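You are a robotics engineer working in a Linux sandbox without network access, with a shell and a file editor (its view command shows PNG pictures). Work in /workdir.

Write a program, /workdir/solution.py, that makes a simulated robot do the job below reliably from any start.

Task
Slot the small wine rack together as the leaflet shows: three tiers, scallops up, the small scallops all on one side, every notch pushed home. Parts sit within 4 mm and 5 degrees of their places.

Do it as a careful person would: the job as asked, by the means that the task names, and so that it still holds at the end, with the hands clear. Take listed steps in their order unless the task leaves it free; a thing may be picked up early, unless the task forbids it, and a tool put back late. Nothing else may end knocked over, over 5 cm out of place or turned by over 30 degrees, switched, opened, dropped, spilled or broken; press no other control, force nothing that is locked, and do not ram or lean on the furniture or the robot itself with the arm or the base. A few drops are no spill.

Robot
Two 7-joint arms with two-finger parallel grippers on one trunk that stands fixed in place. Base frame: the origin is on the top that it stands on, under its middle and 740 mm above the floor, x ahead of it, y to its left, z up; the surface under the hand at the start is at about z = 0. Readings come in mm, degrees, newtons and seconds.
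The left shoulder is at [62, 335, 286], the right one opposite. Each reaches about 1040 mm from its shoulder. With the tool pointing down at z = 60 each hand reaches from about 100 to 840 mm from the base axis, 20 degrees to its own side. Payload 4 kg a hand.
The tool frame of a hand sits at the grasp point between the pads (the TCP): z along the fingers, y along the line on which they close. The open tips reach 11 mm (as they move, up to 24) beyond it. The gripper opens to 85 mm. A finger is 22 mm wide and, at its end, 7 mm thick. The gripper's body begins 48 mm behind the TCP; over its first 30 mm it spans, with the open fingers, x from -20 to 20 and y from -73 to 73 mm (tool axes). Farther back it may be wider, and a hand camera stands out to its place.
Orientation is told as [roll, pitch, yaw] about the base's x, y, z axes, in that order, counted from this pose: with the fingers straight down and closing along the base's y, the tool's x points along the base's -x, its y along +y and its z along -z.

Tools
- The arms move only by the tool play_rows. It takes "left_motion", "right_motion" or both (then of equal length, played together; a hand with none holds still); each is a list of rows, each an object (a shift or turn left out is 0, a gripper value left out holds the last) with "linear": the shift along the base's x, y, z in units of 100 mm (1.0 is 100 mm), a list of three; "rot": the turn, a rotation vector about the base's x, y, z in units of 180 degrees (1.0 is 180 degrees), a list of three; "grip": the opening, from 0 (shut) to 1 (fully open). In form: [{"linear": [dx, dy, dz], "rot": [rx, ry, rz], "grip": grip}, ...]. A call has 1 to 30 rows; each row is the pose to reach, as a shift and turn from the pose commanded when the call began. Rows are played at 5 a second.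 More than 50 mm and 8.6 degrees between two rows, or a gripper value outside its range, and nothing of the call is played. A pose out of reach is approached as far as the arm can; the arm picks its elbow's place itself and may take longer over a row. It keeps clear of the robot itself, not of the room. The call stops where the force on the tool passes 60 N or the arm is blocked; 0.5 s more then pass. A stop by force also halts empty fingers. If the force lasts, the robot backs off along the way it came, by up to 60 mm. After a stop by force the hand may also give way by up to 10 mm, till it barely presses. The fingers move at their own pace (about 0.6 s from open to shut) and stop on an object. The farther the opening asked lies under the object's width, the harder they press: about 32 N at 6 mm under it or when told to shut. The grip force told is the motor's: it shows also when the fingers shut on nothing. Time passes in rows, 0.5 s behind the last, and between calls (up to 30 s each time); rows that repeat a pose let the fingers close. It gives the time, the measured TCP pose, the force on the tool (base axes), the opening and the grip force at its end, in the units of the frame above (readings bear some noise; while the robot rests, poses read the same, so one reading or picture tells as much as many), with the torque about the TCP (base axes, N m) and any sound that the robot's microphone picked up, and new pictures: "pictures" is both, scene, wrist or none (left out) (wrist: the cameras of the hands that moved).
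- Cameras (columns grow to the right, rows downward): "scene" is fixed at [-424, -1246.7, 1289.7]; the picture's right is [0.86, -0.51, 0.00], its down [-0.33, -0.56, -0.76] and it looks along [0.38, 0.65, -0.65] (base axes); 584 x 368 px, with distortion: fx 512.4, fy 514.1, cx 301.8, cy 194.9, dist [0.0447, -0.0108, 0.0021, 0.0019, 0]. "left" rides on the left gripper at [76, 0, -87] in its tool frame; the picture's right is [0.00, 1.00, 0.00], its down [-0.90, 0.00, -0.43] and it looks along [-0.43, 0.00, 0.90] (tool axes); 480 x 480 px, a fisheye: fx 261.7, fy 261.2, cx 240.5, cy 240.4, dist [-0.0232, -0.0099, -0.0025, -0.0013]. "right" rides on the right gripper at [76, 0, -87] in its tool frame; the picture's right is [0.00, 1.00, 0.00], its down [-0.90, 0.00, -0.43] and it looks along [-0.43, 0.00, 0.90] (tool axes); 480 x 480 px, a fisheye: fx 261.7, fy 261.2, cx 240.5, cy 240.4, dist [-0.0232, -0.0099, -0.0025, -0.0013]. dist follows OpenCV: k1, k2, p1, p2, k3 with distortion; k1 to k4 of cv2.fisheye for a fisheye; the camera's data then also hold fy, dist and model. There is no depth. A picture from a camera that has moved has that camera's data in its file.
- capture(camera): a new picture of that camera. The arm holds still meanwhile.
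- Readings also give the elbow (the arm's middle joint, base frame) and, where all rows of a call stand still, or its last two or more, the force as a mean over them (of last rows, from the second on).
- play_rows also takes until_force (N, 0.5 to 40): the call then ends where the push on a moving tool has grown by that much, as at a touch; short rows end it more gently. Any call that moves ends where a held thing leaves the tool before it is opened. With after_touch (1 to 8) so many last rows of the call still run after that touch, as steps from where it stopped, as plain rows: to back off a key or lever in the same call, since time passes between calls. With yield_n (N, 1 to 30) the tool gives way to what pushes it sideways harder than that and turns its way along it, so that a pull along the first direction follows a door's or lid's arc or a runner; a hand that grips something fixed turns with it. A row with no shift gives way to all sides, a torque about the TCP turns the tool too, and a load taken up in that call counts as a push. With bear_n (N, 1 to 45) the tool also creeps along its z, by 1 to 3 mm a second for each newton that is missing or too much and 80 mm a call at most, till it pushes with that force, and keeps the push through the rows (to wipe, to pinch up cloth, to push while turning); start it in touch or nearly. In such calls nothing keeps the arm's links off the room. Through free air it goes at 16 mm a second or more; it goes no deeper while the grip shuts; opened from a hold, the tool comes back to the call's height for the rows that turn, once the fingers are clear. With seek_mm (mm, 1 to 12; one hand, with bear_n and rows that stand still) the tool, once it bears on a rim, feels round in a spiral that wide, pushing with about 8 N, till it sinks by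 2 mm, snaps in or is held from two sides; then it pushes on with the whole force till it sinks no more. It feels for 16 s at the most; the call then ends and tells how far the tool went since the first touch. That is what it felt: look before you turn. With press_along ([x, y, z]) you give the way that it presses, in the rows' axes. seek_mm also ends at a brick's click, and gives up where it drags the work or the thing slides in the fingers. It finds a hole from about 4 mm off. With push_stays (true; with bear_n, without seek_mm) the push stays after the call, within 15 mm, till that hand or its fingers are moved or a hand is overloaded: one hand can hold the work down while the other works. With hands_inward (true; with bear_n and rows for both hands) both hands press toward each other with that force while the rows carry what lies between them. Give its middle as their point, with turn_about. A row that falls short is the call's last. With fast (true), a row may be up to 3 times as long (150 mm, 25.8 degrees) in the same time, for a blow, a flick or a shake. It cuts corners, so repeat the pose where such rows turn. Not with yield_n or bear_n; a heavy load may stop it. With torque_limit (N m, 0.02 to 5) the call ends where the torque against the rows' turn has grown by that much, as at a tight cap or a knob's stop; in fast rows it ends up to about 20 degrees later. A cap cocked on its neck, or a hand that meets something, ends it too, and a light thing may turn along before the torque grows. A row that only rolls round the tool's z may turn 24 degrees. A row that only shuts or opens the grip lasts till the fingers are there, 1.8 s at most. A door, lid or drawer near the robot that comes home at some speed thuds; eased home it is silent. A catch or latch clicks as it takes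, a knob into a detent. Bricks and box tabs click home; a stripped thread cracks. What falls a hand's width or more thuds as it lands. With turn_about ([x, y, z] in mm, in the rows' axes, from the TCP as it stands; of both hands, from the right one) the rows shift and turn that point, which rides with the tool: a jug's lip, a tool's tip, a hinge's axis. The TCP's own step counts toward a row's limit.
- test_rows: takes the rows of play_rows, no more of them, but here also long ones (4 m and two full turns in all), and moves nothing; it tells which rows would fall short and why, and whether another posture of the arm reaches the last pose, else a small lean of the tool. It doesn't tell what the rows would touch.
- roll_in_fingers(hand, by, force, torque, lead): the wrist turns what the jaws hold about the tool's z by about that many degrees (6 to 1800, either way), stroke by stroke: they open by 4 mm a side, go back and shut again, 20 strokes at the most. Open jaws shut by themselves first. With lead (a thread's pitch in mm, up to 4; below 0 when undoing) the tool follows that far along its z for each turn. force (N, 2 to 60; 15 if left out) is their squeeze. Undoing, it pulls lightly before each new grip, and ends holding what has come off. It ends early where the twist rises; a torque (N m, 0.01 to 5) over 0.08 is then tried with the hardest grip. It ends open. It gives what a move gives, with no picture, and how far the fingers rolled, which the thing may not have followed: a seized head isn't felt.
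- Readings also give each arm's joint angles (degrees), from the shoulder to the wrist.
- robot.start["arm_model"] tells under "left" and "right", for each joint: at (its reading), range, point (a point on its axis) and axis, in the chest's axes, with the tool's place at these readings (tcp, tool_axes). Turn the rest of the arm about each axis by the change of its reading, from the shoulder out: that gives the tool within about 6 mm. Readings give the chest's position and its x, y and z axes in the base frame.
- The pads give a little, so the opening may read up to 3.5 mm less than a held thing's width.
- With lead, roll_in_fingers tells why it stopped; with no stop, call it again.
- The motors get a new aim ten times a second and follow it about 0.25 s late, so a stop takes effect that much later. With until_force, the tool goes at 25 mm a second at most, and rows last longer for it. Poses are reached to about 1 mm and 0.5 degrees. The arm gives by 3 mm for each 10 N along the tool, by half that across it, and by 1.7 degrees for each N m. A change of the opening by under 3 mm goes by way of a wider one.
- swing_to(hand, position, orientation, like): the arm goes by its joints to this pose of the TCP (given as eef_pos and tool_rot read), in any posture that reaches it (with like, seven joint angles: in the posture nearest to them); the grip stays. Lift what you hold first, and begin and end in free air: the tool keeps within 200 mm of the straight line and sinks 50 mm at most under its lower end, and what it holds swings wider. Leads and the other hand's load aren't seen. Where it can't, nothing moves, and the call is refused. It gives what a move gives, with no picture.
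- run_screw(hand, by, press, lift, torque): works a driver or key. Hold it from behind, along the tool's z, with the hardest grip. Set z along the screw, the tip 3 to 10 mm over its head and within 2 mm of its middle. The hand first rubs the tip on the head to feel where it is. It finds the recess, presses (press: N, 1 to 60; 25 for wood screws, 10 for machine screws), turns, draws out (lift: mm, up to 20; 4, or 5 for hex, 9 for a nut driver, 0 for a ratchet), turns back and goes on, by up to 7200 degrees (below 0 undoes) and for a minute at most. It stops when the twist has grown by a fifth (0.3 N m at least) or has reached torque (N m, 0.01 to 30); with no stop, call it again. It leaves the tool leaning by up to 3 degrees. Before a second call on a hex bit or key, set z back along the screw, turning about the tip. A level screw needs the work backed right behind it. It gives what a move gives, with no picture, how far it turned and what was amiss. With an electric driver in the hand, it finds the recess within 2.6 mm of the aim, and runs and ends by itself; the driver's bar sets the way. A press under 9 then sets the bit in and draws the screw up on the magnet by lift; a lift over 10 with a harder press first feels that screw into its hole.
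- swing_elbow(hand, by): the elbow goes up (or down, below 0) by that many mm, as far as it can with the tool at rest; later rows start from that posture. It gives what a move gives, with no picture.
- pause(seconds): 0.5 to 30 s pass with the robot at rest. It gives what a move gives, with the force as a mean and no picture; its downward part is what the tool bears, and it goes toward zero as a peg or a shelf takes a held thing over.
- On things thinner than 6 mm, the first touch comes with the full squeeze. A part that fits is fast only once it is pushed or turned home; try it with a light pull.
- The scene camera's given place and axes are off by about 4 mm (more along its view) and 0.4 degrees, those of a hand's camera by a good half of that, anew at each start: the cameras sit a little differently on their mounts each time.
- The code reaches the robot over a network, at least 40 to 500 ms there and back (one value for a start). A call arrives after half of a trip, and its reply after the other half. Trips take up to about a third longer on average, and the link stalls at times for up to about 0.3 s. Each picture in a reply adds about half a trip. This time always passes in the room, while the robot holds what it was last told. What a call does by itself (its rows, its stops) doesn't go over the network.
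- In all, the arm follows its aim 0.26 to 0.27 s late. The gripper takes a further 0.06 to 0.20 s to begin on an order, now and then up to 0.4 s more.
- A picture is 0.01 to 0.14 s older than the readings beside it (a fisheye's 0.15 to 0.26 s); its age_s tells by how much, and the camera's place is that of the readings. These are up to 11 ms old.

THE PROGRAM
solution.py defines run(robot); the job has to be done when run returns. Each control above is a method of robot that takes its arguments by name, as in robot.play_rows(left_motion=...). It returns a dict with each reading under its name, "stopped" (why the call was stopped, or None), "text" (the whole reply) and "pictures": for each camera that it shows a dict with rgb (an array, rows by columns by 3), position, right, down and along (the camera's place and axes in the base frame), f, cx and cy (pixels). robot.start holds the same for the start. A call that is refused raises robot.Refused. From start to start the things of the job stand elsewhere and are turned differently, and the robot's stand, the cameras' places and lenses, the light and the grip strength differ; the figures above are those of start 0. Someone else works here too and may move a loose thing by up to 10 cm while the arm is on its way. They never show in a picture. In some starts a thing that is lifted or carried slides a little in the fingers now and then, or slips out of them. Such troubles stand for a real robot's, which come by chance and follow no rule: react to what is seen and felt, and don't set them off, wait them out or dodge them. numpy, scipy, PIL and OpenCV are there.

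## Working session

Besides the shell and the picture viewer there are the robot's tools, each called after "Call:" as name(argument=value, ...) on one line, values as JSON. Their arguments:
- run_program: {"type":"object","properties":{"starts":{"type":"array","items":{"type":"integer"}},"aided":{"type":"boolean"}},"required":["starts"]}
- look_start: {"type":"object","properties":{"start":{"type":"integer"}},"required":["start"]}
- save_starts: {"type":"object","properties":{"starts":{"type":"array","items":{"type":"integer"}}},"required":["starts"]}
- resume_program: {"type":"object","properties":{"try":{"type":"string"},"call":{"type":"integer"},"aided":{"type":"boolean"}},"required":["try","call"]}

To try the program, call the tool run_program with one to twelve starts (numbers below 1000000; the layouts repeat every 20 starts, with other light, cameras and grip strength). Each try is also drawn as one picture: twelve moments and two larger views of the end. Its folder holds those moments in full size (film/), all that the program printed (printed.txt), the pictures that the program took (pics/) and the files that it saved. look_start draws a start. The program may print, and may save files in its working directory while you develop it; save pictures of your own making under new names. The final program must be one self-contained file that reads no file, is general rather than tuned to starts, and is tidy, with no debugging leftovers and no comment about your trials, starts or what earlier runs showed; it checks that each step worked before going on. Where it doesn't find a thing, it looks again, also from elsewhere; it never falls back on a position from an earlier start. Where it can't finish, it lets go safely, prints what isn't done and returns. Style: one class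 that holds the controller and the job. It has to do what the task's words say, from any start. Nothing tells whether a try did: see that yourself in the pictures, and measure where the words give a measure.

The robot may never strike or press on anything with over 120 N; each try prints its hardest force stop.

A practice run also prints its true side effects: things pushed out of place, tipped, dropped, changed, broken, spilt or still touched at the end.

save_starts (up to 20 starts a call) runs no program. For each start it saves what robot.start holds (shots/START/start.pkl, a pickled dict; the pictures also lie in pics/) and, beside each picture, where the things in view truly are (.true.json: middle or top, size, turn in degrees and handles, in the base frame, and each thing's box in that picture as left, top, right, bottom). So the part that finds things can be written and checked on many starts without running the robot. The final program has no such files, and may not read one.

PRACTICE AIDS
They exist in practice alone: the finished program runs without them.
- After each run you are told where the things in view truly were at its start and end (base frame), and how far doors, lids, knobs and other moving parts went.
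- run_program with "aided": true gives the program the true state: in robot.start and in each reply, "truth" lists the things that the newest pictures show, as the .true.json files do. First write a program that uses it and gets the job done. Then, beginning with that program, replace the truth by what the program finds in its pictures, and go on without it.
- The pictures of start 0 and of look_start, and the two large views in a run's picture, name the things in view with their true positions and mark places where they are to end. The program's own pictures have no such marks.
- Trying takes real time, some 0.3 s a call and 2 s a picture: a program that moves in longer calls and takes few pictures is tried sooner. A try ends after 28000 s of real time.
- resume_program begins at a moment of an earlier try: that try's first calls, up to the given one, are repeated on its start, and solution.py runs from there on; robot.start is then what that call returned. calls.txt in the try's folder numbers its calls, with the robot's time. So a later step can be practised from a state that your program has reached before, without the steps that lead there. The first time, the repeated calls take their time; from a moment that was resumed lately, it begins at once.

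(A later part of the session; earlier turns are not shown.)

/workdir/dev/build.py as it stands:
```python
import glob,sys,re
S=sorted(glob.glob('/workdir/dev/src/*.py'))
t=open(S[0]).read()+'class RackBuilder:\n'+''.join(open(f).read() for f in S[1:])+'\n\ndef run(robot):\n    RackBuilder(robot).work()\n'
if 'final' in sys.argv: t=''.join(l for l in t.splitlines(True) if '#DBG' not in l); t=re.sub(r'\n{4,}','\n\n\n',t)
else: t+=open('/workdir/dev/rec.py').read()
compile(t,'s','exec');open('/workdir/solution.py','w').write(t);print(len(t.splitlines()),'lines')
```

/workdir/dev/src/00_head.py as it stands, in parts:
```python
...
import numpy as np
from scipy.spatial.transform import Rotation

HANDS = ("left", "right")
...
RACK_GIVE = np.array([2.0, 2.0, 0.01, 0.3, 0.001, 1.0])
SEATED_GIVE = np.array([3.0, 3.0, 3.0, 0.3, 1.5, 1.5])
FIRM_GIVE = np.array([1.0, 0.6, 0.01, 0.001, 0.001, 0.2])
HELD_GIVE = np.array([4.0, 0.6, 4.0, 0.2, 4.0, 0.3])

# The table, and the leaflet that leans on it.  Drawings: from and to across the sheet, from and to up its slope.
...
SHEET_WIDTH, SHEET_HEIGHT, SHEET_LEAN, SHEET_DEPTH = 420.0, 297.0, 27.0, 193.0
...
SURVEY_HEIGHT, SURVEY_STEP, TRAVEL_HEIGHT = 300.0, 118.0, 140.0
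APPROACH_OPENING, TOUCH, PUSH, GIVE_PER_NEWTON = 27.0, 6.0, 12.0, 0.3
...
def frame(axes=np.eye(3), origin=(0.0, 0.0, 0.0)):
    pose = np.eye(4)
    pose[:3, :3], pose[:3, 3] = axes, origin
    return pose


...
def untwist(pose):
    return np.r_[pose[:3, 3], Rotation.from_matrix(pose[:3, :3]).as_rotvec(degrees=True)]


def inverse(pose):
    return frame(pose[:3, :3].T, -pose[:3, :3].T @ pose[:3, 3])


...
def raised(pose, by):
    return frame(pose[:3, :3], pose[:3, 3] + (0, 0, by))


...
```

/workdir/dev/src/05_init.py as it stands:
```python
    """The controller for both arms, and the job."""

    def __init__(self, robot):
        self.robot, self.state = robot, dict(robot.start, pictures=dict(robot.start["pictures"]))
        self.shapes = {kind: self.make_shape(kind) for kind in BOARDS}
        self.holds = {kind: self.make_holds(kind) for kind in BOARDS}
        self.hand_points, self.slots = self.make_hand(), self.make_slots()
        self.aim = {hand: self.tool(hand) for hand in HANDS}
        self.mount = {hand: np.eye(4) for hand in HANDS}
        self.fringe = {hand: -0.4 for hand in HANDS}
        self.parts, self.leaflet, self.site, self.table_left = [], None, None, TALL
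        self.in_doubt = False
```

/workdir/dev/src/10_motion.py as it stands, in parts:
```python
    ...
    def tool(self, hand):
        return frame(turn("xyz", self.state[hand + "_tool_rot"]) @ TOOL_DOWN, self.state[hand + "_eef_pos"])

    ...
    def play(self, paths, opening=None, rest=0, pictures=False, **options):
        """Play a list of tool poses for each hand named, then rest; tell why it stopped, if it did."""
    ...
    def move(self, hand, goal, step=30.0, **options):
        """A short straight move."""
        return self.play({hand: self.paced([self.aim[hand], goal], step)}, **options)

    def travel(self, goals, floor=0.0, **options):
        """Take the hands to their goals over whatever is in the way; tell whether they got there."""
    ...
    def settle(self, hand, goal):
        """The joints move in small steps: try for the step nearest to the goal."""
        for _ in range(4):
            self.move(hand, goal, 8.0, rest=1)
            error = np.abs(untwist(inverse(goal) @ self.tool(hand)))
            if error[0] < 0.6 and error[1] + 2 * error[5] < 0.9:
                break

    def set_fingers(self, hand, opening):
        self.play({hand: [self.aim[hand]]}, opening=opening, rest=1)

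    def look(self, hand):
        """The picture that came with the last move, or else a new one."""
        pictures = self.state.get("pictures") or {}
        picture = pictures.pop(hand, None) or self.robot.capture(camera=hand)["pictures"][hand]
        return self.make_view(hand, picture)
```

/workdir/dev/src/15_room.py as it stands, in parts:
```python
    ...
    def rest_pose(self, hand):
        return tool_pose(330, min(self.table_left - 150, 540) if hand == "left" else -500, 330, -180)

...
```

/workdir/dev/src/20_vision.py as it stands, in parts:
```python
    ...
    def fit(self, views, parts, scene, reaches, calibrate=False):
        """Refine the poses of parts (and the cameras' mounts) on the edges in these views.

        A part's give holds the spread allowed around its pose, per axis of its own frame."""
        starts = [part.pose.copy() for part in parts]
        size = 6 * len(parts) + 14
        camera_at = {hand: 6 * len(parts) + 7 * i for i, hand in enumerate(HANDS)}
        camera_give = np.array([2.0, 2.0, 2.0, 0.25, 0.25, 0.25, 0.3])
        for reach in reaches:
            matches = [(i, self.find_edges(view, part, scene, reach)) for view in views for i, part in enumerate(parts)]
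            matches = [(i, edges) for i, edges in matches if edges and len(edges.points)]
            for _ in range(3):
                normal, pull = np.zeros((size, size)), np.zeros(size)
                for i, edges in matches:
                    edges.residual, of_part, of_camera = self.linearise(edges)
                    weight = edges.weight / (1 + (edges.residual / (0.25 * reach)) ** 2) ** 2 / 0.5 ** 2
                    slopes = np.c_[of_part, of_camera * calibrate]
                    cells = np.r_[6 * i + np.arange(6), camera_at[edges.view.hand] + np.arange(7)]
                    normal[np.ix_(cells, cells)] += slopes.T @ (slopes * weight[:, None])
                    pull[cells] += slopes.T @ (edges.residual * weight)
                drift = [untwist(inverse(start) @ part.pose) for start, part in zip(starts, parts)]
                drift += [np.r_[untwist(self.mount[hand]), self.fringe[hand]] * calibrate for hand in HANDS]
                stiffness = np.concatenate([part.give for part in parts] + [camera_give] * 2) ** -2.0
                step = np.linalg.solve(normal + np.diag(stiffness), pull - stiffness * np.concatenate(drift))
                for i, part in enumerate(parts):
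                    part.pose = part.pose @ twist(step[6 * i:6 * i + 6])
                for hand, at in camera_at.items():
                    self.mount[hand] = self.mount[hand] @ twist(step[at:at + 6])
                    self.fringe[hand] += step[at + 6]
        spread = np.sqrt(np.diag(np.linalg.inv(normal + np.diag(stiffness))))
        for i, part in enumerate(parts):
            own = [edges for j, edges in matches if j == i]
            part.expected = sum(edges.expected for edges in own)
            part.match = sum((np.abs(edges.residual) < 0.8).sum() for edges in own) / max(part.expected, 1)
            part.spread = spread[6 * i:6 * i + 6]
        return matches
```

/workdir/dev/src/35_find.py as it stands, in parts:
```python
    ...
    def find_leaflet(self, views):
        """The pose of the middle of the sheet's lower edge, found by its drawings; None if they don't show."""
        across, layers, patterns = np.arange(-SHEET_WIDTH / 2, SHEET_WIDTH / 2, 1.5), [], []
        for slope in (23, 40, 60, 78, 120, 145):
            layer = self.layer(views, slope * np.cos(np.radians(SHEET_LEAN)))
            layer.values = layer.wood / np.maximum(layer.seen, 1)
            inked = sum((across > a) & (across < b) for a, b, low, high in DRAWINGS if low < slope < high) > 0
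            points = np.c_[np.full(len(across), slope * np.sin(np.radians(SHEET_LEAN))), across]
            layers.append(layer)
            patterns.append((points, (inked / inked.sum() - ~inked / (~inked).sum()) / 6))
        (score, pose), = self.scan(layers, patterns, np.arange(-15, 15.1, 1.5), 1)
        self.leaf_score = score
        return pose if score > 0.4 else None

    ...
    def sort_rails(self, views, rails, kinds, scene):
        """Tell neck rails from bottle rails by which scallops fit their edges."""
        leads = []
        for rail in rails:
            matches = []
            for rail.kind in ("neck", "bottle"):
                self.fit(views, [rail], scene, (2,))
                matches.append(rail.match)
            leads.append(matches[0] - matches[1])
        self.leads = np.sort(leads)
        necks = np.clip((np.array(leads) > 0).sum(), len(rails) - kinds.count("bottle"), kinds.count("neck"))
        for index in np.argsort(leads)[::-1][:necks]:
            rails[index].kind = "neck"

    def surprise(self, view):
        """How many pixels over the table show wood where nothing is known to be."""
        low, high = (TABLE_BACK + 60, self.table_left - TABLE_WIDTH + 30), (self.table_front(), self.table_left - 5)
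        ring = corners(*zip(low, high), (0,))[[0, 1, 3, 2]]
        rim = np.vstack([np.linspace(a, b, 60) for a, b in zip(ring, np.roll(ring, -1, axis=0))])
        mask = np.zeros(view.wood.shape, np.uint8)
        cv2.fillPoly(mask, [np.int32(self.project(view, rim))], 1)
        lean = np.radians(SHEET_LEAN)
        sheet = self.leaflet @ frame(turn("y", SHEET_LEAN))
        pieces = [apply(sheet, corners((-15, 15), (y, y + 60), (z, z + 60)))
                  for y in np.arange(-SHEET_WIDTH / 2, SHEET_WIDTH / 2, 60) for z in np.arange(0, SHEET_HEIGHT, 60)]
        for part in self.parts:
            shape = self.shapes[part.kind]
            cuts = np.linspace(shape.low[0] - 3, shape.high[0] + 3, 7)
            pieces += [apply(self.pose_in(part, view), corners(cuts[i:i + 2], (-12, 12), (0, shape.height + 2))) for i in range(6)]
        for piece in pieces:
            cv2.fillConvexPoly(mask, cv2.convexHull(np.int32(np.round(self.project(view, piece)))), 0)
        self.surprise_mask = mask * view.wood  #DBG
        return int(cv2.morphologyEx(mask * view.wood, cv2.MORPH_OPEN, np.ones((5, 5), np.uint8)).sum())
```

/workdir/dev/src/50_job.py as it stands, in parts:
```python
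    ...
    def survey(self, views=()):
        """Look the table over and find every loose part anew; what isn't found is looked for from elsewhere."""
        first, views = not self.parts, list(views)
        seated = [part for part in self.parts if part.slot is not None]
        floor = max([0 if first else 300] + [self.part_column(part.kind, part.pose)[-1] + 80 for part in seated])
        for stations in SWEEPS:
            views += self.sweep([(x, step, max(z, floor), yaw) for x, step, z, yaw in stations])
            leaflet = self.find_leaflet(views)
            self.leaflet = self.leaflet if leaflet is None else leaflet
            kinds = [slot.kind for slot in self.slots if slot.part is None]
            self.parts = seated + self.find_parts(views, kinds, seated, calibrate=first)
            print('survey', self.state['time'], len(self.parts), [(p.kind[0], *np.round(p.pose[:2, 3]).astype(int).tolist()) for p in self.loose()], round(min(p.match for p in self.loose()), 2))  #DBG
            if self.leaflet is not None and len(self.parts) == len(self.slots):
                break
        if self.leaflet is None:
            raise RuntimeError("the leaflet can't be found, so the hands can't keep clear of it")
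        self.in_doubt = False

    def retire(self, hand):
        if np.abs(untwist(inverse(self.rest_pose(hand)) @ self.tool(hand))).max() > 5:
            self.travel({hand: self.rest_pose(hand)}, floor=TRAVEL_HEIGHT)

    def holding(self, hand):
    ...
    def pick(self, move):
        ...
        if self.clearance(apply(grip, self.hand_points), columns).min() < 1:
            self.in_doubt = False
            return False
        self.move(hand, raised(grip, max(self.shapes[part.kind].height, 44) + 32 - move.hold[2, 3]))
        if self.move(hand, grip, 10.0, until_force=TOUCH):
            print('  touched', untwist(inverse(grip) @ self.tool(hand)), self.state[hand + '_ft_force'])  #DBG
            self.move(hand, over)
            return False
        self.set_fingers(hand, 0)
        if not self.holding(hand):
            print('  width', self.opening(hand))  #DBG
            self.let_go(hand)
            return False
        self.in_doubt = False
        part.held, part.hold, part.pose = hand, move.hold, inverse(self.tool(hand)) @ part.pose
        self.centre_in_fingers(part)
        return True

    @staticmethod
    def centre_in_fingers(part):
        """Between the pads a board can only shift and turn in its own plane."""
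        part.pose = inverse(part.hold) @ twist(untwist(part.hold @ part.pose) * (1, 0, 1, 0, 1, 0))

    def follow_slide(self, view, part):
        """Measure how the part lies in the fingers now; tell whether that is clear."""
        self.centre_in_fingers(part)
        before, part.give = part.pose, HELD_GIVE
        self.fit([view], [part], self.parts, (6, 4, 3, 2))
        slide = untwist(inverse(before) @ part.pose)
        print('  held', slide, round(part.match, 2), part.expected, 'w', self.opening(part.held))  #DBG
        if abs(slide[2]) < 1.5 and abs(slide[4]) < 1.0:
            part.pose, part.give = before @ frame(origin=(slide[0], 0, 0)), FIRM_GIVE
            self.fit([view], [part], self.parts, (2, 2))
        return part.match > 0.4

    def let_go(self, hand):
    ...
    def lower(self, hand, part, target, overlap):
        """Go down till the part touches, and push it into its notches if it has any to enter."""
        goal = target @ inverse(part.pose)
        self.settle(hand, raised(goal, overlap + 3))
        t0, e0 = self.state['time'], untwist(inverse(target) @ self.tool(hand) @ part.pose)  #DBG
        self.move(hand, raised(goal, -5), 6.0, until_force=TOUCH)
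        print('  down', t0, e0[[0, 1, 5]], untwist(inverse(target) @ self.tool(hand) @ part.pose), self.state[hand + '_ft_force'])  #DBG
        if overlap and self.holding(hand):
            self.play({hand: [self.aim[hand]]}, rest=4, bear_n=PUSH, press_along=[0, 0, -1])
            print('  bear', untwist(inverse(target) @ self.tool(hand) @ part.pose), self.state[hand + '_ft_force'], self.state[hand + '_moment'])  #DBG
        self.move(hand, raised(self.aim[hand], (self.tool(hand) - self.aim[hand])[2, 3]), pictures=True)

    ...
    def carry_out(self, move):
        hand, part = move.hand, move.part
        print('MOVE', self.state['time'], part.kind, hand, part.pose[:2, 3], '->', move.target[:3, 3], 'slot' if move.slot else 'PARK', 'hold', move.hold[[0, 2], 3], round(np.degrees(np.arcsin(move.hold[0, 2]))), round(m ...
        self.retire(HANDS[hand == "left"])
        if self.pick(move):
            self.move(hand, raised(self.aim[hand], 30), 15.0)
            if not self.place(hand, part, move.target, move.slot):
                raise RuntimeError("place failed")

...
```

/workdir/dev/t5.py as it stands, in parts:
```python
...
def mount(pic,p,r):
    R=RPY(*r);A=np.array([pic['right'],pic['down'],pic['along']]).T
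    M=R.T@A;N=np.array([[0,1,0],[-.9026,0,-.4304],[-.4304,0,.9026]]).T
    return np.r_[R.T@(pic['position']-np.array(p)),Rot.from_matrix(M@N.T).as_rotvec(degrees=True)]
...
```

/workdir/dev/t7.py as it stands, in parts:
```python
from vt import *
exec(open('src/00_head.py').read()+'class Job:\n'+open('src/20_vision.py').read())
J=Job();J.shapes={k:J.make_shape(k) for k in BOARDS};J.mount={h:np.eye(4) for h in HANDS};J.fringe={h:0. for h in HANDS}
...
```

```bash
cd /workdir/dev && python - <<'EOF'
import re
def sub(f,a,b):
    p='src/'+f;t=open(p).read();assert t.count(a)==1,(f,a,t.count(a));open(p,'w').write(t.replace(a,b))
sub('00_head.py','from scipy.spatial','from scipy.linalg import block_diag\nfrom scipy.spatial')
sub('00_head.py','''SEATED_GIVE = np.array([3.0, 3.0, 3.0, 0.3, 1.5, 1.5])
FIRM_GIVE = np.array([1.0, 0.6, 0.01, 0.001, 0.001, 0.2])
HELD_GIVE = np.array([4.0, 0.6, 4.0, 0.2, 4.0, 0.3])
''','''FIRM_GIVE = np.array([2.0, 0.05, 0.1, 0.05, 0.05, 0.05])
HELD_GIVE = np.array([4.0, 0.3, 4.0, 0.2, 4.0, 0.2])
# The same for a camera on its mount, with the blur of its edges (pixels): at first, and from one fit to the next.
MOUNT_GIVE = np.array([2.0, 2.0, 2.0, 0.25, 0.25, 0.25, 0.3])
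MOUNT_WANDER = np.array([0.2, 0.2, 0.2, 0.02, 0.02, 0.02, 0.08])
''')
sub('05_init.py','''        self.parts, self.leaflet''','''        self.mount_trust = np.diag(np.tile(MOUNT_GIVE, 2) ** -2.0)
        self.parts, self.leaflet''')
sub('20_vision.py','''        camera_give = np.array([2.0, 2.0, 2.0, 0.25, 0.25, 0.25, 0.3])
''','''        prior = block_diag(*[np.diag(part.give ** -2.0) for part in parts], self.mount_trust)
        camera_drift = np.zeros(14)
''')
sub('20_vision.py','''                drift += [np.r_[untwist(self.mount[hand]), self.fringe[hand]] * calibrate for hand in HANDS]
                stiffness = np.concatenate([part.give for part in parts] + [camera_give] * 2) ** -2.0
                step = np.linalg.solve(normal + np.diag(stiffness), pull - stiffness * np.concatenate(drift))
''','''                step = np.linalg.solve(normal + prior, pull - prior @ np.concatenate(drift + [camera_drift]))
                camera_drift += step[-14:]
''')
sub('20_vision.py','''        spread = np.sqrt(np.diag(np.linalg.inv(normal + np.diag(stiffness))))
''','''        covariance = np.linalg.inv(normal + prior)
        spread = np.sqrt(np.diag(covariance))
        if calibrate:
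            self.mount_trust = np.linalg.inv(covariance[-14:, -14:] + np.diag(np.tile(MOUNT_WANDER, 2) ** 2))
''')
sub('35_find.py','''        lean = np.radians(SHEET_LEAN)
        sheet = self.leaflet''','''        sheet = self.leaflet''')
sub('35_find.py','''        self.surprise_mask = mask * view.wood  #DBG
        return int(cv2.morphologyEx(mask * view.wood, cv2.MORPH_OPEN''','''        mask *= view.wood & (view.redness > 0.16)
        self.surprise_mask = mask  #DBG
        return int(cv2.morphologyEx(mask, cv2.MORPH_OPEN''')
sub('35_find.py','''        self.leaf_score = score
''','')
sub('35_find.py','''        self.leads = np.sort(leads)
''','')
sub('50_job.py','''    def retire(self, hand):
        if np.abs(untwist(inverse(self.rest_pose(hand)) @ self.tool(hand))).max() > 5:
            self.travel({hand: self.rest_pose(hand)}, floor=TRAVEL_HEIGHT)
''','''    def twisted(self, hand):
        """Over many moves the arm's first and third joints wind up against each other."""
        return abs(self.state[hand + "_joint angles"][2]) > 48

    def retire(self, hand):
        """Take the hand to its place of rest, and unwind its arm there if need be."""
        if np.abs(untwist(inverse(self.rest_pose(hand)) @ self.tool(hand))).max() > 5:
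            self.travel({hand: self.rest_pose(hand)}, floor=TRAVEL_HEIGHT)
        if self.twisted(hand):
            first, second, third, fourth, _, sixth, seventh = self.state[hand + "_joint angles"]
            print('  UNWIND', self.state['time'], hand, self.state[hand + "_joint angles"])  #DBG
            self.state = self.robot.swing_to(hand=hand, position=self.state[hand + "_eef_pos"],
                                             orientation=self.state[hand + "_tool_rot"],
                                             like=[first - third, second, 0, fourth, 0, sixth, seventh])
            self.aim[hand] = self.tool(hand)
            print('  UNWOUND', self.state['time'], hand, self.state[hand + "_joint angles"])  #DBG
''')
sub('50_job.py','''        self.set_fingers(hand, 0)
''','''        self.set_fingers(hand, 0, pictures=True)
''')
sub('10_motion.py','''    def set_fingers(self, hand, opening):
        self.play({hand: [self.aim[hand]]}, opening=opening, rest=1)''','''    def set_fingers(self, hand, opening, **options):
        self.play({hand: [self.aim[hand]]}, opening=opening, rest=1, **options)''')
sub('50_job.py','''        self.centre_in_fingers(part)
        return True
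''','''        self.centre_in_fingers(part)
        self.calibrate_on(self.look(hand), part)
        return True

    def calibrate_on(self, view, part):
        """A board that is gripped but still stands on the table has a known pose: true up the camera on it."""
        before = dict(self.mount), dict(self.fringe), self.mount_trust
        p0 = part.pose  #DBG
        part.give = FIRM_GIVE
        self.fit([view], [part], self.parts, (4, 3, 2), calibrate=True)
        print('  calib', untwist(inverse(p0) @ part.pose)[0].round(1), round(part.match, 2), untwist(inverse(before[0][view.hand]) @ self.mount[view.hand]), round(self.fringe[view.hand], 2))  #DBG
        if part.match < 0.55:
            self.mount, self.fringe, self.mount_trust = before
        self.centre_in_fingers(part)
''')
sub('50_job.py','''        self.centre_in_fingers(part)
        before, part.give = part.pose, HELD_GIVE
''','''        before, part.give = part.pose, HELD_GIVE
''')
sub('50_job.py','''        if abs(slide[2]) < 1.5 and abs(slide[4]) < 1.0:
            part.pose, part.give = before @ frame(origin=(slide[0], 0, 0)), FIRM_GIVE
            self.fit([view], [part], self.parts, (2, 2))
        return part.match > 0.4
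''','''        if np.abs(slide).max() < 0.7:
            part.pose = before
        self.centre_in_fingers(part)
        return part.match > 0.4
''')
sub('50_job.py','''        self.settle(hand, raised(goal, overlap + 3))
        t0, e0 = self.state['time'], untwist(inverse(target) @ self.tool(hand) @ part.pose)  #DBG
        self.move(hand, raised(goal, -5), 6.0, until_force=TOUCH)
''','''        free = self.settle(hand, raised(goal, overlap / 2 + 3))
        t0, e0 = self.state['time'], untwist(inverse(target) @ self.tool(hand) @ part.pose)  #DBG
        if free:
            self.move(hand, raised(goal, -5), 6.0, until_force=TOUCH)
''')
sub('10_motion.py','''        """The joints move in small steps: try for the step nearest to the goal."""
        for _ in range(4):
            self.move(hand, goal, 8.0, rest=1)
            error = np.abs(untwist(inverse(goal) @ self.tool(hand)))
            if error[0] < 0.6 and error[1] + 2 * error[5] < 0.9:
                break
''','''        """The joints move in small steps: try for the step nearest to the goal; tell whether nothing was in the way."""
        for _ in range(4):
            if self.move(hand, goal, 8.0, rest=1, until_force=TOUCH):
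                return False
            error = np.abs(untwist(inverse(goal) @ self.tool(hand)))
            if error[0] < 0.6 and error[1] + 2 * error[5] < 0.9:
                break
        return True
''')
sub('50_job.py','''        self.retire(HANDS[hand == "left"])
''','''        self.retire(HANDS[hand == "left"])
        if self.twisted(hand):
            self.retire(hand)
''')
sub('50_job.py','''        first, views = not self.parts, list(views)
''','''        first, views = not self.parts, list(views)
        self.surveys = getattr(self, 'surveys', 0) + 1  #DBG
        if self.surveys > 3: raise RuntimeError('too many surveys')  #DBG
''')
EOF
python build.py
```

```text
1263 lines
```

Call:
run_program(starts=[1,2,3,4])

```text
start 1: the program ran to its end; ended at 458 s after 216 calls; force stops 0; side effects: none; picture: runs/009_start1/film.png
truly, at the start (base frame, mm): low foot middle [358.0, 195.0, 17.0], turned -7.0 degrees; low foot middle [330.0, 29.0, 17.0], turned 30.0 degrees; neck rail middle [329.0, 274.0, 22.0], turned -11.0 degrees; bottle rail middle [320.0, 335.0, 22.0], turned 0.0 degrees; tall side middle [275.0, -163.0, 51.0], turned 1.0 degrees; tall side middle [302.0, -215.0, 51.0], turned 4.0 degrees; neck rail middle [248.0, 387.0, 22.0], turned -4.0 degrees; bottle rail middle [303.0, 432.0, 22.0], turned 0.0 degrees; tall side middle [353.0, -265.0, 51.0], turned -3.0 degrees; tall side middle [407.0, -372.0, 51.0], turned -2.0 degrees; neck rail middle [390.0, 490.0, 22.0], turned 6.0 degrees; bottle rail middle [380.0, 604.0, 22.0], turned -176.0 degrees; leaflet middle [589.0, 162.0, 133.0], turned -87.0 degrees
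truly, at the end (base frame, mm): low foot middle [423.0, 61.0, 17.0], turned -89.0 degrees; low foot middle [199.0, 59.0, 17.0], turned 91.0 degrees; neck rail middle [310.0, 138.0, 34.0], turned 0.0 degrees; bottle rail middle [311.0, -18.0, 34.0], turned 0.0 degrees; tall side middle [423.0, 60.0, 85.0], turned 91.0 degrees; tall side middle [199.0, 59.0, 85.0], turned 91.0 degrees; neck rail middle [310.0, 137.0, 136.0], turned 0.0 degrees; bottle rail middle [311.0, -19.0, 136.0], turned 0.0 degrees; tall side middle [198.0, 58.0, 187.0], turned 90.0 degrees; tall side middle [422.0, 60.0, 187.0], turned 90.0 degrees; neck rail middle [310.0, 137.0, 238.0], turned 1.0 degrees; bottle rail middle [311.0, -19.0, 238.0], turned -180.0 degrees; hanging loop middle [360.0, -620.0, 27.0], turned -90.0 degrees; candle sleeve middle [222.0, -654.0, 29.0], turned -90.0 degrees; candle sleeve middle [288.0, -687.0, 29.0], turned -90.0 degrees; brass crown middle [380.0, -700.0, 12.0], turned -90.0 degrees
.1] [0.6, -0.4, -1.4]
  bear [ 0.3 -0.7 -0.5 -0.2 -0.3 -0. ] [-0.8, -0.7, 10.0] [-0.08, 0.08, 0.01]
  held [ 0.3  0.  -0.   0.  -0.3  0. ] 0.65 54 w 18.0
  misfit 367.7 [0.3 0.9 0.8]
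  ASTRAY 371.3 right [ 0.1 -0.8  4.4  0.1 -0.3 -0.1] [43.1, 32.6, -7.8, 67.6, 4.6, 80.6, 39.9]
MOVE 371.3 neck left [389.9 489.7] -> [309.6 138.1 214.9] slot hold [ 0.  33.2] 0 6.1
  pick 378.7 [-0.  -0.1 -0.1] 0.81 surprise 0
  calib 0.1 0.71 [-0.2  0.  -0.   0.  -0.  -0. ] -0.36
  held [-0.2  0.   0.5  0.   0.3 -0. ] 0.78 63 w 18.0
  held [-0.1  0.   0.4  0.   0.2 -0. ] 0.79 63 w 18.0
  seat [(array([-0.1,  0.5, -0. ,  0.2]), 0.71, 169), (array([-1.6,  1.3, -0. , -0.5]), 0.55, 78)] span 224.36
  down 395.1 [ 0.4 -0.2  0.3] [ 0.2  0.2  0.6 -0.1  0.3 -0. ] [0.0, 0.7, 0.2]
  bear [ 0.2  0.1  0.5 -0.2  0.3 -0. ] [0.3, 2.6, 12.0] [0.13, 0.11, -0.05]
  held [-0.1  0.   0.2  0.1 -0.2 -0.2] 0.78 63 w 18.0
  misfit 399.3 [0.4 0.1 1.3]
MOVE 402.2 bottle left [380.6 603.9] -> [309.9 -18.9 214.9] slot hold [ 0.  33.2] 0 7.1
  pick 406.4 [-0.6  0.1 -0. ] 0.81 surprise 0
  calib 0.5 0.66 [ 0.  0.  0.  0. -0.  0.] -0.33
  held [-0.6  0.   1.1 -0.   0.7 -0. ] 0.81 62 w 18.1
  held [ 0.   0.1  0.1  0.   0.  -0. ] 0.79 62 w 18.1
  seat [(array([-0.1, -0.1, -0. ,  0.1]), 0.63, 147), (array([ 0.4, -0.4,  0. , -0.2]), 0.3, 40)] span 225.21
  down 423.1 [-0.   0.5 -0.1] [-0.5  0.3  1.6  0.   0.1 -0.1] [0.7, 1.2, 0.7]
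  bear [ 0.3 -0.1  1.5 -0.1  0.  -0.1] [-1.2, 2.9, 12.3] [0.12, 0.16, 0.0]
  held [-0.2  0.   0.3  0.   0.9 -0.1] 0.75 64 w 18.1
  misfit 427.3 [0.6 0.3 4. ]
  held [-0.   0.   0.   0.  -0.  -0.1] 0.8 64 w 18.1
  seat [(array([-0. , -0. , -0. , -0.2]), 0.62, 157), (array([-0. ,  0.1, -0. ,  0. ]), 0.32, 37)] span 225.03
  down 432.3 [-0.4 -0.1  0. ] [ 0.2 -0.2  2.   0.1  0.3  0. ] [-0.2, -0.5, 0.1]
  bear [ 0.6 -0.4  1.8 -0.2 -0.1 -0. ] [-0.6, 1.7, 9.9] [0.09, 0.15, -0.04]
  held [-0.2  0.1  0.2  0.   1.2 -0.1] 0.68 63 w 18.1
  misfit 436.3 [0.5 0.4 4.2]
  held [-0.2  0.1  0.4  0.   0.3 -0.1] 0.7 64 w 18.1
  seat [(array([ 0. , -0.3, -0.1,  0.1]), 0.64, 157), (array([ 0.1, -0. ,  0. , -0. ]), 0.39, 31)] span 225.18
  down 442.4 [-0.3 -0.1  0.1] [ 0.4 -0.6  2.1 -0.1  0.4  0. ] [0.3, -0.7, 0.0]
  bear [ 0.8 -1.   2.  -0.2  0.3 -0.1] [-0.8, 1.4, 11.1] [0.13, 0.17, -0.02]
  held [-0.   0.  -0.2  0.   0.5 -0.1] 0.71 65 w 18.1
  misfit 446.4 [0.9 0.2 2.5]
  UNWIND 454.3 left [12.4, 5.6, 56.1, 99.3, -4.9, 77.7, 44.7]
  UNWOUND 457.7 left [-38.3, 4.9, -0.4, 97.9, 0.0, 77.4, 38.0]
done 457.7

start 2: the program ran to its end; ended at 170 s after 67 calls; force stops 0; side effects: wrack body0 is still touched; picture: runs/009_start2/film.png
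truly, at the start (base frame, mm): low foot middle [280.0, -20.0, 17.0], turned 140.0 degrees; low foot middle [284.0, -167.0, 17.0], turned -19.0 degrees; neck rail middle [239.0, 122.0, 22.0], turned -8.0 degrees; bottle rail middle [352.0, 183.0, 22.0], turned 0.0 degrees; tall side middle [343.0, -284.0, 51.0], turned 13.0 degrees; tall side middle [292.0, -364.0, 51.0], turned -4.0 degrees; neck rail middle [315.0, 241.0, 22.0], turned 1.0 degrees; bottle rail middle [326.0, 282.0, 22.0], turned 0.0 degrees; tall side middle [258.0, -417.0, 51.0], turned -3.0 degrees; tall side middle [382.0, -498.0, 51.0], turned -10.0 degrees; neck rail middle [321.0, 340.0, 22.0], turned 9.0 degrees; bottle rail middle [424.0, 414.0, 22.0], turned 0.0 degrees; leaflet middle [580.0, -111.0, 133.0], turned -95.0 degrees
truly, at the end (base frame, mm): low foot middle [422.0, -50.0, 17.0], turned 90.0 degrees; low foot middle [198.0, -48.0, 17.0], turned -90.0 degrees; neck rail middle [310.0, 29.0, 34.0], turned 0.0 degrees; bottle rail middle [311.0, -129.0, 67.0], turned 0.0 degrees; tall side middle [343.0, -284.0, 51.0], turned 13.0 degrees; tall side middle [292.0, -364.0, 51.0], turned -4.0 degrees; neck rail middle [315.0, 241.0, 22.0], turned 1.0 degrees; bottle rail middle [326.0, 282.0, 22.0], turned 0.0 degrees; tall side middle [258.0, -417.0, 51.0], turned -3.0 degrees; tall side middle [382.0, -498.0, 51.0], turned -10.0 degrees; neck rail middle [321.0, 340.0, 22.0], turned 9.0 degrees; bottle rail middle [424.0, 414.0, 22.0], turned 0.0 degrees; leaflet middle [580.0, -111.0, 133.0], turned -95.0 degrees; hanging loop middle [360.0, -770.0, 27.0], turned -90.0 degrees; candle sleeve middle [222.0, -804.0, 29.0], turned -90.0 degrees
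survey 29.1 12 [('s', 343, -284), ('s', 382, -498), ('s', 258, -417), ('s', 291, -364), ('n', 239, 121), ('b', 351, 183), ('b', 326, 281), ('n', 315, 240), ('n', 321, 340), ('b', 424, 414), ('f', 280, -20), ('f', 284, -168)] 0.78
MOVE 29.1 foot left [279.9 -20. ] -> [422. -50.   0.] slot hold [ 0. 29.] 0 1.1
  pick 43.8 [ 0.2 -0.1 -0. ] 0.85 surprise 0
  calib -0.6 0.6 [-0.2  0.  -0.   0.  -0.   0. ] -0.14
  held [ 0.1 -0.2 -0.5  0.1 -0.3  0.1] 0.71 58 w 17.8
  down 58.8 [ 0.1  0.7 -0.1] [-0.6  0.9 -0.2 -0.  -0.2 -0.1] [-1.1, 0.2, 1.6]
  held [-0.  -0.2 -0.1  0.1  0.1  0. ] 0.72 57 w 17.8
  misfit 61.5 [0.4 0.3 0.6]
MOVE 65.5 foot left [ 284.3 -167.6] -> [198.2 -49.2   0. ] slot hold [ 0. 29.] 0 2.6
  pick 69.9 [ 0.2  0.4 -0.1] 0.88 surprise 0
  calib -0.4 0.66 [-0.2 -0.  -0.   0.  -0.  -0. ] -0.12
  held [ 0.1  0.  -0.5 -0.  -0.1 -0. ] 0.75 60 w 18.1
  down 87.8 [0.1 0.4 0.2] [0.2 0.3 0.  0.1 0.  0.1] [1.1, 0.5, 0.6]
  held [ 0.2 -0.  -0.7  0.  -0.4 -0. ] 0.75 60 w 18.1
  misfit 90.5 [0.3 1.  1.2]
  down 93.7 [-0.5  0.1 -0.3] [ 0.1  0.3 -0.7  0.1  0.  -0.3] [0.4, 0.4, 0.5]
  held [ 0.1 -0.   0.   0.  -0.4 -0.1] 0.7 60 w 18.1
  misfit 96.4 [0.1 0.8 0.8]
MOVE 100.0 neck right [239.1 121.5] -> [310.3  29.1  11.6] slot hold [ 0.  33.2] 0 2.9
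  pick 113.2 [-0.4 -0.2 -0.1] 0.85 surprise 0
  calib -0.2 0.78 [-0.6  0.  -0.   0.  -0.  -0. ] -0.32
  held [ 0.5 -0.  -1.1 -0.  -0.6 -0. ] 0.7 64 w 18.1
  held [ 0.1 -0.  -0.1 -0.  -0.1 -0. ] 0.71 65 w 18.1
  seat [(array([ 0.6, -0.1, -0. ,  0.4]), 0.82, 40), (array([0.2, 0.6, 0.1, 0. ]), 0.67, 189)] span 222.03
  down 130.9 [ 0.   0.2 -0.2] [ 0.7 -0.3 -1.1  0.1 -0.4 -0.2] [0.4, -0.4, 0.1]
  bear [ 0.5 -0.5 -1.2  0.1 -0.2 -0.2] [-2.1, -2.6, 9.9] [-0.07, 0.28, 0.0]
  held [ 0.1 -0.   0.2  0.  -0.3  0. ] 0.7 63 w 18.1
  misfit 135.9 [0.5 0.7 1.4]
MOVE 140.4 bottle left [351.4 182.7] -> [ 310.1 -127.9   11.6] slot hold [ 0.  33.2] 0 3.0
  ASTRAY 151.8 left [-1.9 -2.   3.1 -0.2  0.1 -0.2] [6.1, 19.1, -25.2, 122.7, 12.2, 40.3, -39.3]
  pick 151.8 [-0.1  0.6 -0. ] 0.91 surprise 120
  ASTRAY 153.7 left [-0.9  1.  -3.8 -0.2  0.1  0.3] [11.2, 26.8, -20.1, 126.5, 18.2, 29.2, -44.6]
  calib -0.6 0.89 [-0.1 -0.1  0.   0.   0.  -0. ] -0.15
  held [-0.1  0.1  0.3 -0.   0.3 -0.1] 0.94 54 w 18.3
  held [-0.1  0.   0.3  0.   0.3 -0.1] 0.93 54 w 18.3
  seat [(array([-0.7, -0.5,  0. , -0.6]), 0.74, 142), (array([-0. , -0. , -0.1, -0. ]), 0.0, 0)] span 222.56
Not finished: place failed

start 3: the program ran to its end; ended at 165 s after 61 calls; force stops 0; side effects: wrack neck1 is still touched; picture: runs/009_start3/film.png
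truly, at the start (base frame, mm): low foot middle [306.0, 240.0, 17.0], turned -165.0 degrees; low foot middle [281.0, 56.0, 17.0], turned 18.0 degrees; neck rail middle [357.0, 611.0, 22.0], turned -5.0 degrees; bottle rail middle [320.0, 335.0, 22.0], turned 0.0 degrees; tall side middle [227.0, -113.0, 51.0], turned 2.0 degrees; tall side middle [375.0, -173.0, 51.0], turned -5.0 degrees; neck rail middle [298.0, 383.0, 22.0], turned 5.0 degrees; bottle rail middle [330.0, 433.0, 22.0], turned 2.0 degrees; tall side middle [304.0, -261.0, 51.0], turned -1.0 degrees; tall side middle [430.0, -358.0, 51.0], turned -15.0 degrees; neck rail middle [336.0, 485.0, 22.0], turned -5.0 degrees; bottle rail middle [378.0, 549.0, 22.0], turned 4.0 degrees; leaflet middle [619.0, 100.0, 133.0], turned -90.0 degrees
truly, at the end (base frame, mm): low foot middle [197.0, 58.0, 17.0], turned -90.0 degrees; low foot middle [421.0, 58.0, 17.0], turned 90.0 degrees; neck rail middle [357.0, 611.0, 22.0], turned -5.0 degrees; bottle rail middle [309.0, -20.0, 34.0], turned 0.0 degrees; tall side middle [227.0, -113.0, 51.0], turned 2.0 degrees; tall side middle [375.0, -173.0, 51.0], turned -5.0 degrees; neck rail middle [310.0, 137.0, 67.0], turned 0.0 degrees; bottle rail middle [330.0, 433.0, 22.0], turned 2.0 degrees; tall side middle [304.0, -261.0, 51.0], turned -1.0 degrees; tall side middle [430.0, -358.0, 51.0], turned -15.0 degrees; neck rail middle [336.0, 485.0, 22.0], turned -5.0 degrees; bottle rail middle [378.0, 549.0, 22.0], turned 4.0 degrees; leaflet middle [619.0, 100.0, 133.0], turned -90.0 degrees; hanging loop middle [360.0, -620.0, 27.0], turned -90.0 degrees; candle sleeve middle [222.0, -654.0, 29.0], turned -90.0 degrees; candle sleeve middle [288.0,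 -687.0, 29.0], turned -90.0 degrees
survey 23.5 12 [('s', 304, -261), ('s', 375, -173), ('s', 227, -113), ('s', 430, -359), ('b', 330, 433), ('n', 298, 383), ('b', 320, 335), ('b', 378, 549), ('n', 336, 485), ('n', 358, 611), ('f', 281, 56), ('f', 306, 240)] 0.74
MOVE 23.5 foot left [281.   55.8] -> [422.  60.   0.] slot hold [ 0. 29.] 0 1.1
  UNWIND 34.6 right [72.5, -26.1, 77.1, 102.2, 25.4, 84.6, 0.7]
  UNWOUND 40.5 right [-24.6, 1.5, 8.2, 100.8, -0.2, 77.9, 33.0]
  pick 47.9 [ 0. -0.  0.] 0.76 surprise 0
  calib -0.2 0.73 [-0.3 -0.   0.  -0.  -0.   0. ] -0.35
  held [ 0.1 -0.  -0.5  0.  -0.5 -0.1] 0.74 62 w 18.1
  down 67.3 [0.1 0.6 0.2] [ 0.9 -0.2 -0.1  0.  -0.   0.2] [0.7, -0.1, 0.3]
  held [ 0.2 -0.1 -0.6  0.  -0.7 -0.1] 0.76 62 w 18.1
  misfit 70.1 [0.7 0.5 0.1]
MOVE 73.7 foot right [306.2 240. ] -> [197.8  58.5   0. ] slot hold [ 0. 29.] 0 3.4
  pick 85.2 [-0.3 -0.5 -0.2] 0.73 surprise 0
  calib 0.0 0.58 [-0.3 -0.   0.1 -0.  -0.   0. ] -0.38
  held [ 0.1 -0.1 -0.6  0.1 -0.2  0.1] 0.78 59 w 18.0
  down 101.2 [0.3 0.7 0. ] [-0.8  0.1 -0.2 -0.   0.1  0. ] [-0.6, -0.3, 0.0]
  held [ 0.2 -0.1 -0.6  0.  -0.7  0. ] 0.77 60 w 18.0
  misfit 104.0 [0.6 0.1 0.3]
MOVE 107.6 bottle left [320.  335.1] -> [310.1 -19.6  11.6] slot hold [ 0.  33.2] 0 4.0
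  pick 116.3 [-0.2  0.3 -0. ] 0.75 surprise 0
  calib -0.3 0.79 [-0.1  0.  -0.  -0.   0.  -0. ] -0.4
  held [ 0.5  0.1 -0.3  0.   0.1 -0.1] 0.77 56 w 17.9
  held [ 0.6  0.1  1.   0.   0.7 -0.1] 0.62 56 w 17.9
  seat [(array([ 0.6, -0.6, -0. , -0. ]), 0.73, 200), (array([ 1.1,  0.8, -0. ,  0.1]), 0.8, 45)] span 224.23
  down 133.1 [ 0.2 -0.2  0.1] [-0.4 -0.5  1.1  0.1  0.4  0.1] [-0.1, 0.3, 0.6]
  bear [-0.3 -0.7  1.   0.1  0.2  0.1] [-1.5, 2.2, 10.5] [0.02, 0.2, 0.03]
  held [ 0.2  0.  -0.7 -0.  -0.1 -0. ] 0.7 56 w 17.9
  misfit 138.0 [0.3 0.9 1.4]
MOVE 142.1 neck left [297.9 383. ] -> [309.5 137.4  11.6] slot hold [22.  33.2] 0 5.9
  pick 146.3 [-0.4  0.2 -0.1] 0.8 surprise 55
  calib -0.3 0.69 [ 0.1  0.  -0.   0.  -0.   0. ] -0.42
  held [ 0.1 -0.   0.   0.1  0.2  0. ] 0.69 68 w 18.1
  held [-0.  -0.   0.3  0.1  0.4  0. ] 0.74 68 w 18.1
  seat [(array([ 0.8, -0.4,  0. , -0.2]), 0.77, 103), (array([ 0.,  0.,  0., -0.]), 0.0, 0)] span 224.39
Not finished: place failed

start 4: the program ran to its end; ended at 346 s after 155 calls; force stops 0; side effects: none; picture: runs/009_start4/film.png
truly, at the start (base frame, mm): low foot middle [346.0, 60.0, 17.0], turned 177.0 degrees; low foot middle [350.0, -9.0, 17.0], turned 7.0 degrees; neck rail middle [320.0, 285.0, 22.0], turned 0.0 degrees; bottle rail middle [318.0, 330.0, 22.0], turned -2.0 degrees; tall side middle [262.0, -106.0, 51.0], turned -12.0 degrees; tall side middle [230.0, -190.0, 51.0], turned 17.0 degrees; neck rail middle [291.0, 407.0, 22.0], turned -2.0 degrees; bottle rail middle [290.0, 165.0, 22.0], turned 177.0 degrees; tall side middle [334.0, -268.0, 51.0], turned -4.0 degrees; tall side middle [245.0, -359.0, 51.0], turned 2.0 degrees; neck rail middle [360.0, 501.0, 22.0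], turned -172.0 degrees; bottle rail middle [292.0, 619.0, 22.0], turned -10.0 degrees; leaflet middle [589.0, 24.0, 133.0], turned -84.0 degrees
truly, at the end (base frame, mm): low foot middle [198.0, 100.0, 17.0], turned 90.0 degrees; low foot middle [422.0, 101.0, 17.0], turned 90.0 degrees; neck rail middle [310.0, 179.0, 34.0], turned 0.0 degrees; bottle rail middle [311.0, 23.0, 34.0], turned 0.0 degrees; tall side middle [422.0, 101.0, 85.0], turned -90.0 degrees; tall side middle [198.0, 100.0, 85.0], turned 90.0 degrees; neck rail middle [310.0, 179.0, 136.0], turned 0.0 degrees; bottle rail middle [310.0, 22.0, 136.0], turned 0.0 degrees; tall side middle [323.0, -239.0, 51.0], turned 4.0 degrees; tall side middle [245.0, -359.0, 51.0], turned 2.0 degrees; neck rail middle [360.0, 501.0, 22.0], turned -172.0 degrees; bottle rail middle [292.0, 619.0, 22.0], turned -10.0 degrees; leaflet middle [589.0, 24.0, 133.0], turned -84.0 degrees
down 253.5 [-0.3  0.  -0.1] [ 0.   0.1  0.1 -0.1  0.  -0.2] [1.0, -0.5, -2.4]
  bear [ 0.   0.5 -0.1 -0.1 -0.1 -0.1] [-1.8, 0.0, 10.8] [0.07, 0.07, 0.04]
  held [ 0.5  0.  -0.2 -0.  -0.3 -0.1] 0.79 57 w 18.1
  misfit 257.6 [0.9 0.6 0.2]
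MOVE 260.8 neck left [290.9 406.7] -> [310.3 179.2 113.3] slot hold [ 0.  34.2] -15 5.4
  UNWIND 260.8 right [51.5, -1.6, 84.4, 102.6, 1.3, 77.1, 32.8]
  UNWOUND 265.5 right [-24.2, 1.2, 8.8, 101.1, -0.6, 77.3, 33.3]
  pick 269.4 [-0.6 -0.2 -0.1] 0.8 surprise 192
  calib 0.5 0.65 [-0.1 -0.2  0.1  0.   0.  -0. ] -0.19
  held [-0.6 -0.  -0.3 -0.   0.1 -0. ] 0.81 52 w 18.0
  held [-0.7 -0.  -0.3 -0.   0.1 -0.1] 0.8 51 w 18.0
  seat [(array([-0.3, -0.6,  0. , -0.1]), 0.91, 69), (array([-0.1, -0.6, -0.1, -0.3]), 0.63, 145)] span 223.06
  down 283.1 [ 0.   0.2 -0.1] [ 0.3 -0.3  0.3 -0.1 -0.2 -0.1] [-0.3, -0.4, 0.2]
  bear [ 0.5 -0.3  0.3 -0.1 -0.1 -0.1] [-2.6, 0.3, 11.1] [0.03, 0.1, -0.01]
  held [-0.3 -0.1 -0.1  0.   0.3 -0. ] 0.86 51 w 18.0
  misfit 287.2 [0.4 0.6 0.7]
MOVE 290.1 bottle left [560.5 439.7] -> [310.8  22.2 113.3] slot hold [ 0.  33.2] 0 6.0
  pick 294.3 [-1.  -0.3 -0.1] 0.8 surprise 0
  calib 1.2 0.7 [-0.1  0.1 -0.1  0.   0.  -0. ] -0.26
  held [-0.8  0.   0.7 -0.   0.5 -0.1] 0.83 60 w 17.8
  held [ 0.   0.1  0.2 -0.   0.1 -0.1] 0.82 60 w 17.8
  seat [(array([ 0.2,  0.2, -0. , -0.1]), 0.72, 141), (array([ 0.2, -0.4,  0.1, -0. ]), 0.41, 39)] span 225.17
  down 309.4 [-0.4 -0.2  0.2] [-0.2 -0.   1.2  0.3  0.   0.1] [0.4, 0.1, 0.8]
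  bear [-0.2 -0.2  1.1  0.2 -0.1  0.1] [-0.5, 3.7, 10.8] [0.02, 0.07, -0.09]
  held [ 0.1  0.1  0.3  0.   0.9 -0.1] 0.83 59 w 17.8
  misfit 313.5 [0.1 0.4 3.1]
  held [ 0.1  0.  -0.1  0.  -0.1 -0.1] 0.76 59 w 17.8
  seat [(array([ 0.4, -0.3, -0.1, -0.1]), 0.63, 153), (array([ 0.1, -0.3,  0. ,  0.1]), 0.35, 37)] span 225.12
  down 318.8 [-0.3  0.2 -0.1] [ 0.1  0.3  1.3 -0.2 -0.2 -0.2] [0.2, -0.2, 0.2]
  bear [ 0.3  0.1  1.3 -0.2 -0.2 -0.2] [-0.4, 2.9, 11.3] [0.06, 0.08, 0.0]
  held [-0.2 -0.   0.1 -0.   1.   0. ] 0.8 60 w 17.8
  misfit 322.8 [0.1 0.4 2.9]
MOVE 326.1 side right [ 333.5 -268.3] -> [198.6 100.3 135.2] slot hold [ 0.  91.2] 0 5.5
  pick 333.6 [-0.5  0.1 -0.1] 0.75 surprise 0
  calib 0.2 0.7 [ 0.3 -0.   0.1  0.  -0.   0. ] -0.22
  STOP 342.8 stopped in row 9 (right hand): the held thing left the tool; the commanded pose is now the measured one
  ASTRAY 342.8 right [-203.9   73.4   37.6   -0.5    0.4   52.1] [21.3, 4.6, -27.3, 111.4, 2.7, 64.1, -11.6]
Not finished: place failed
```

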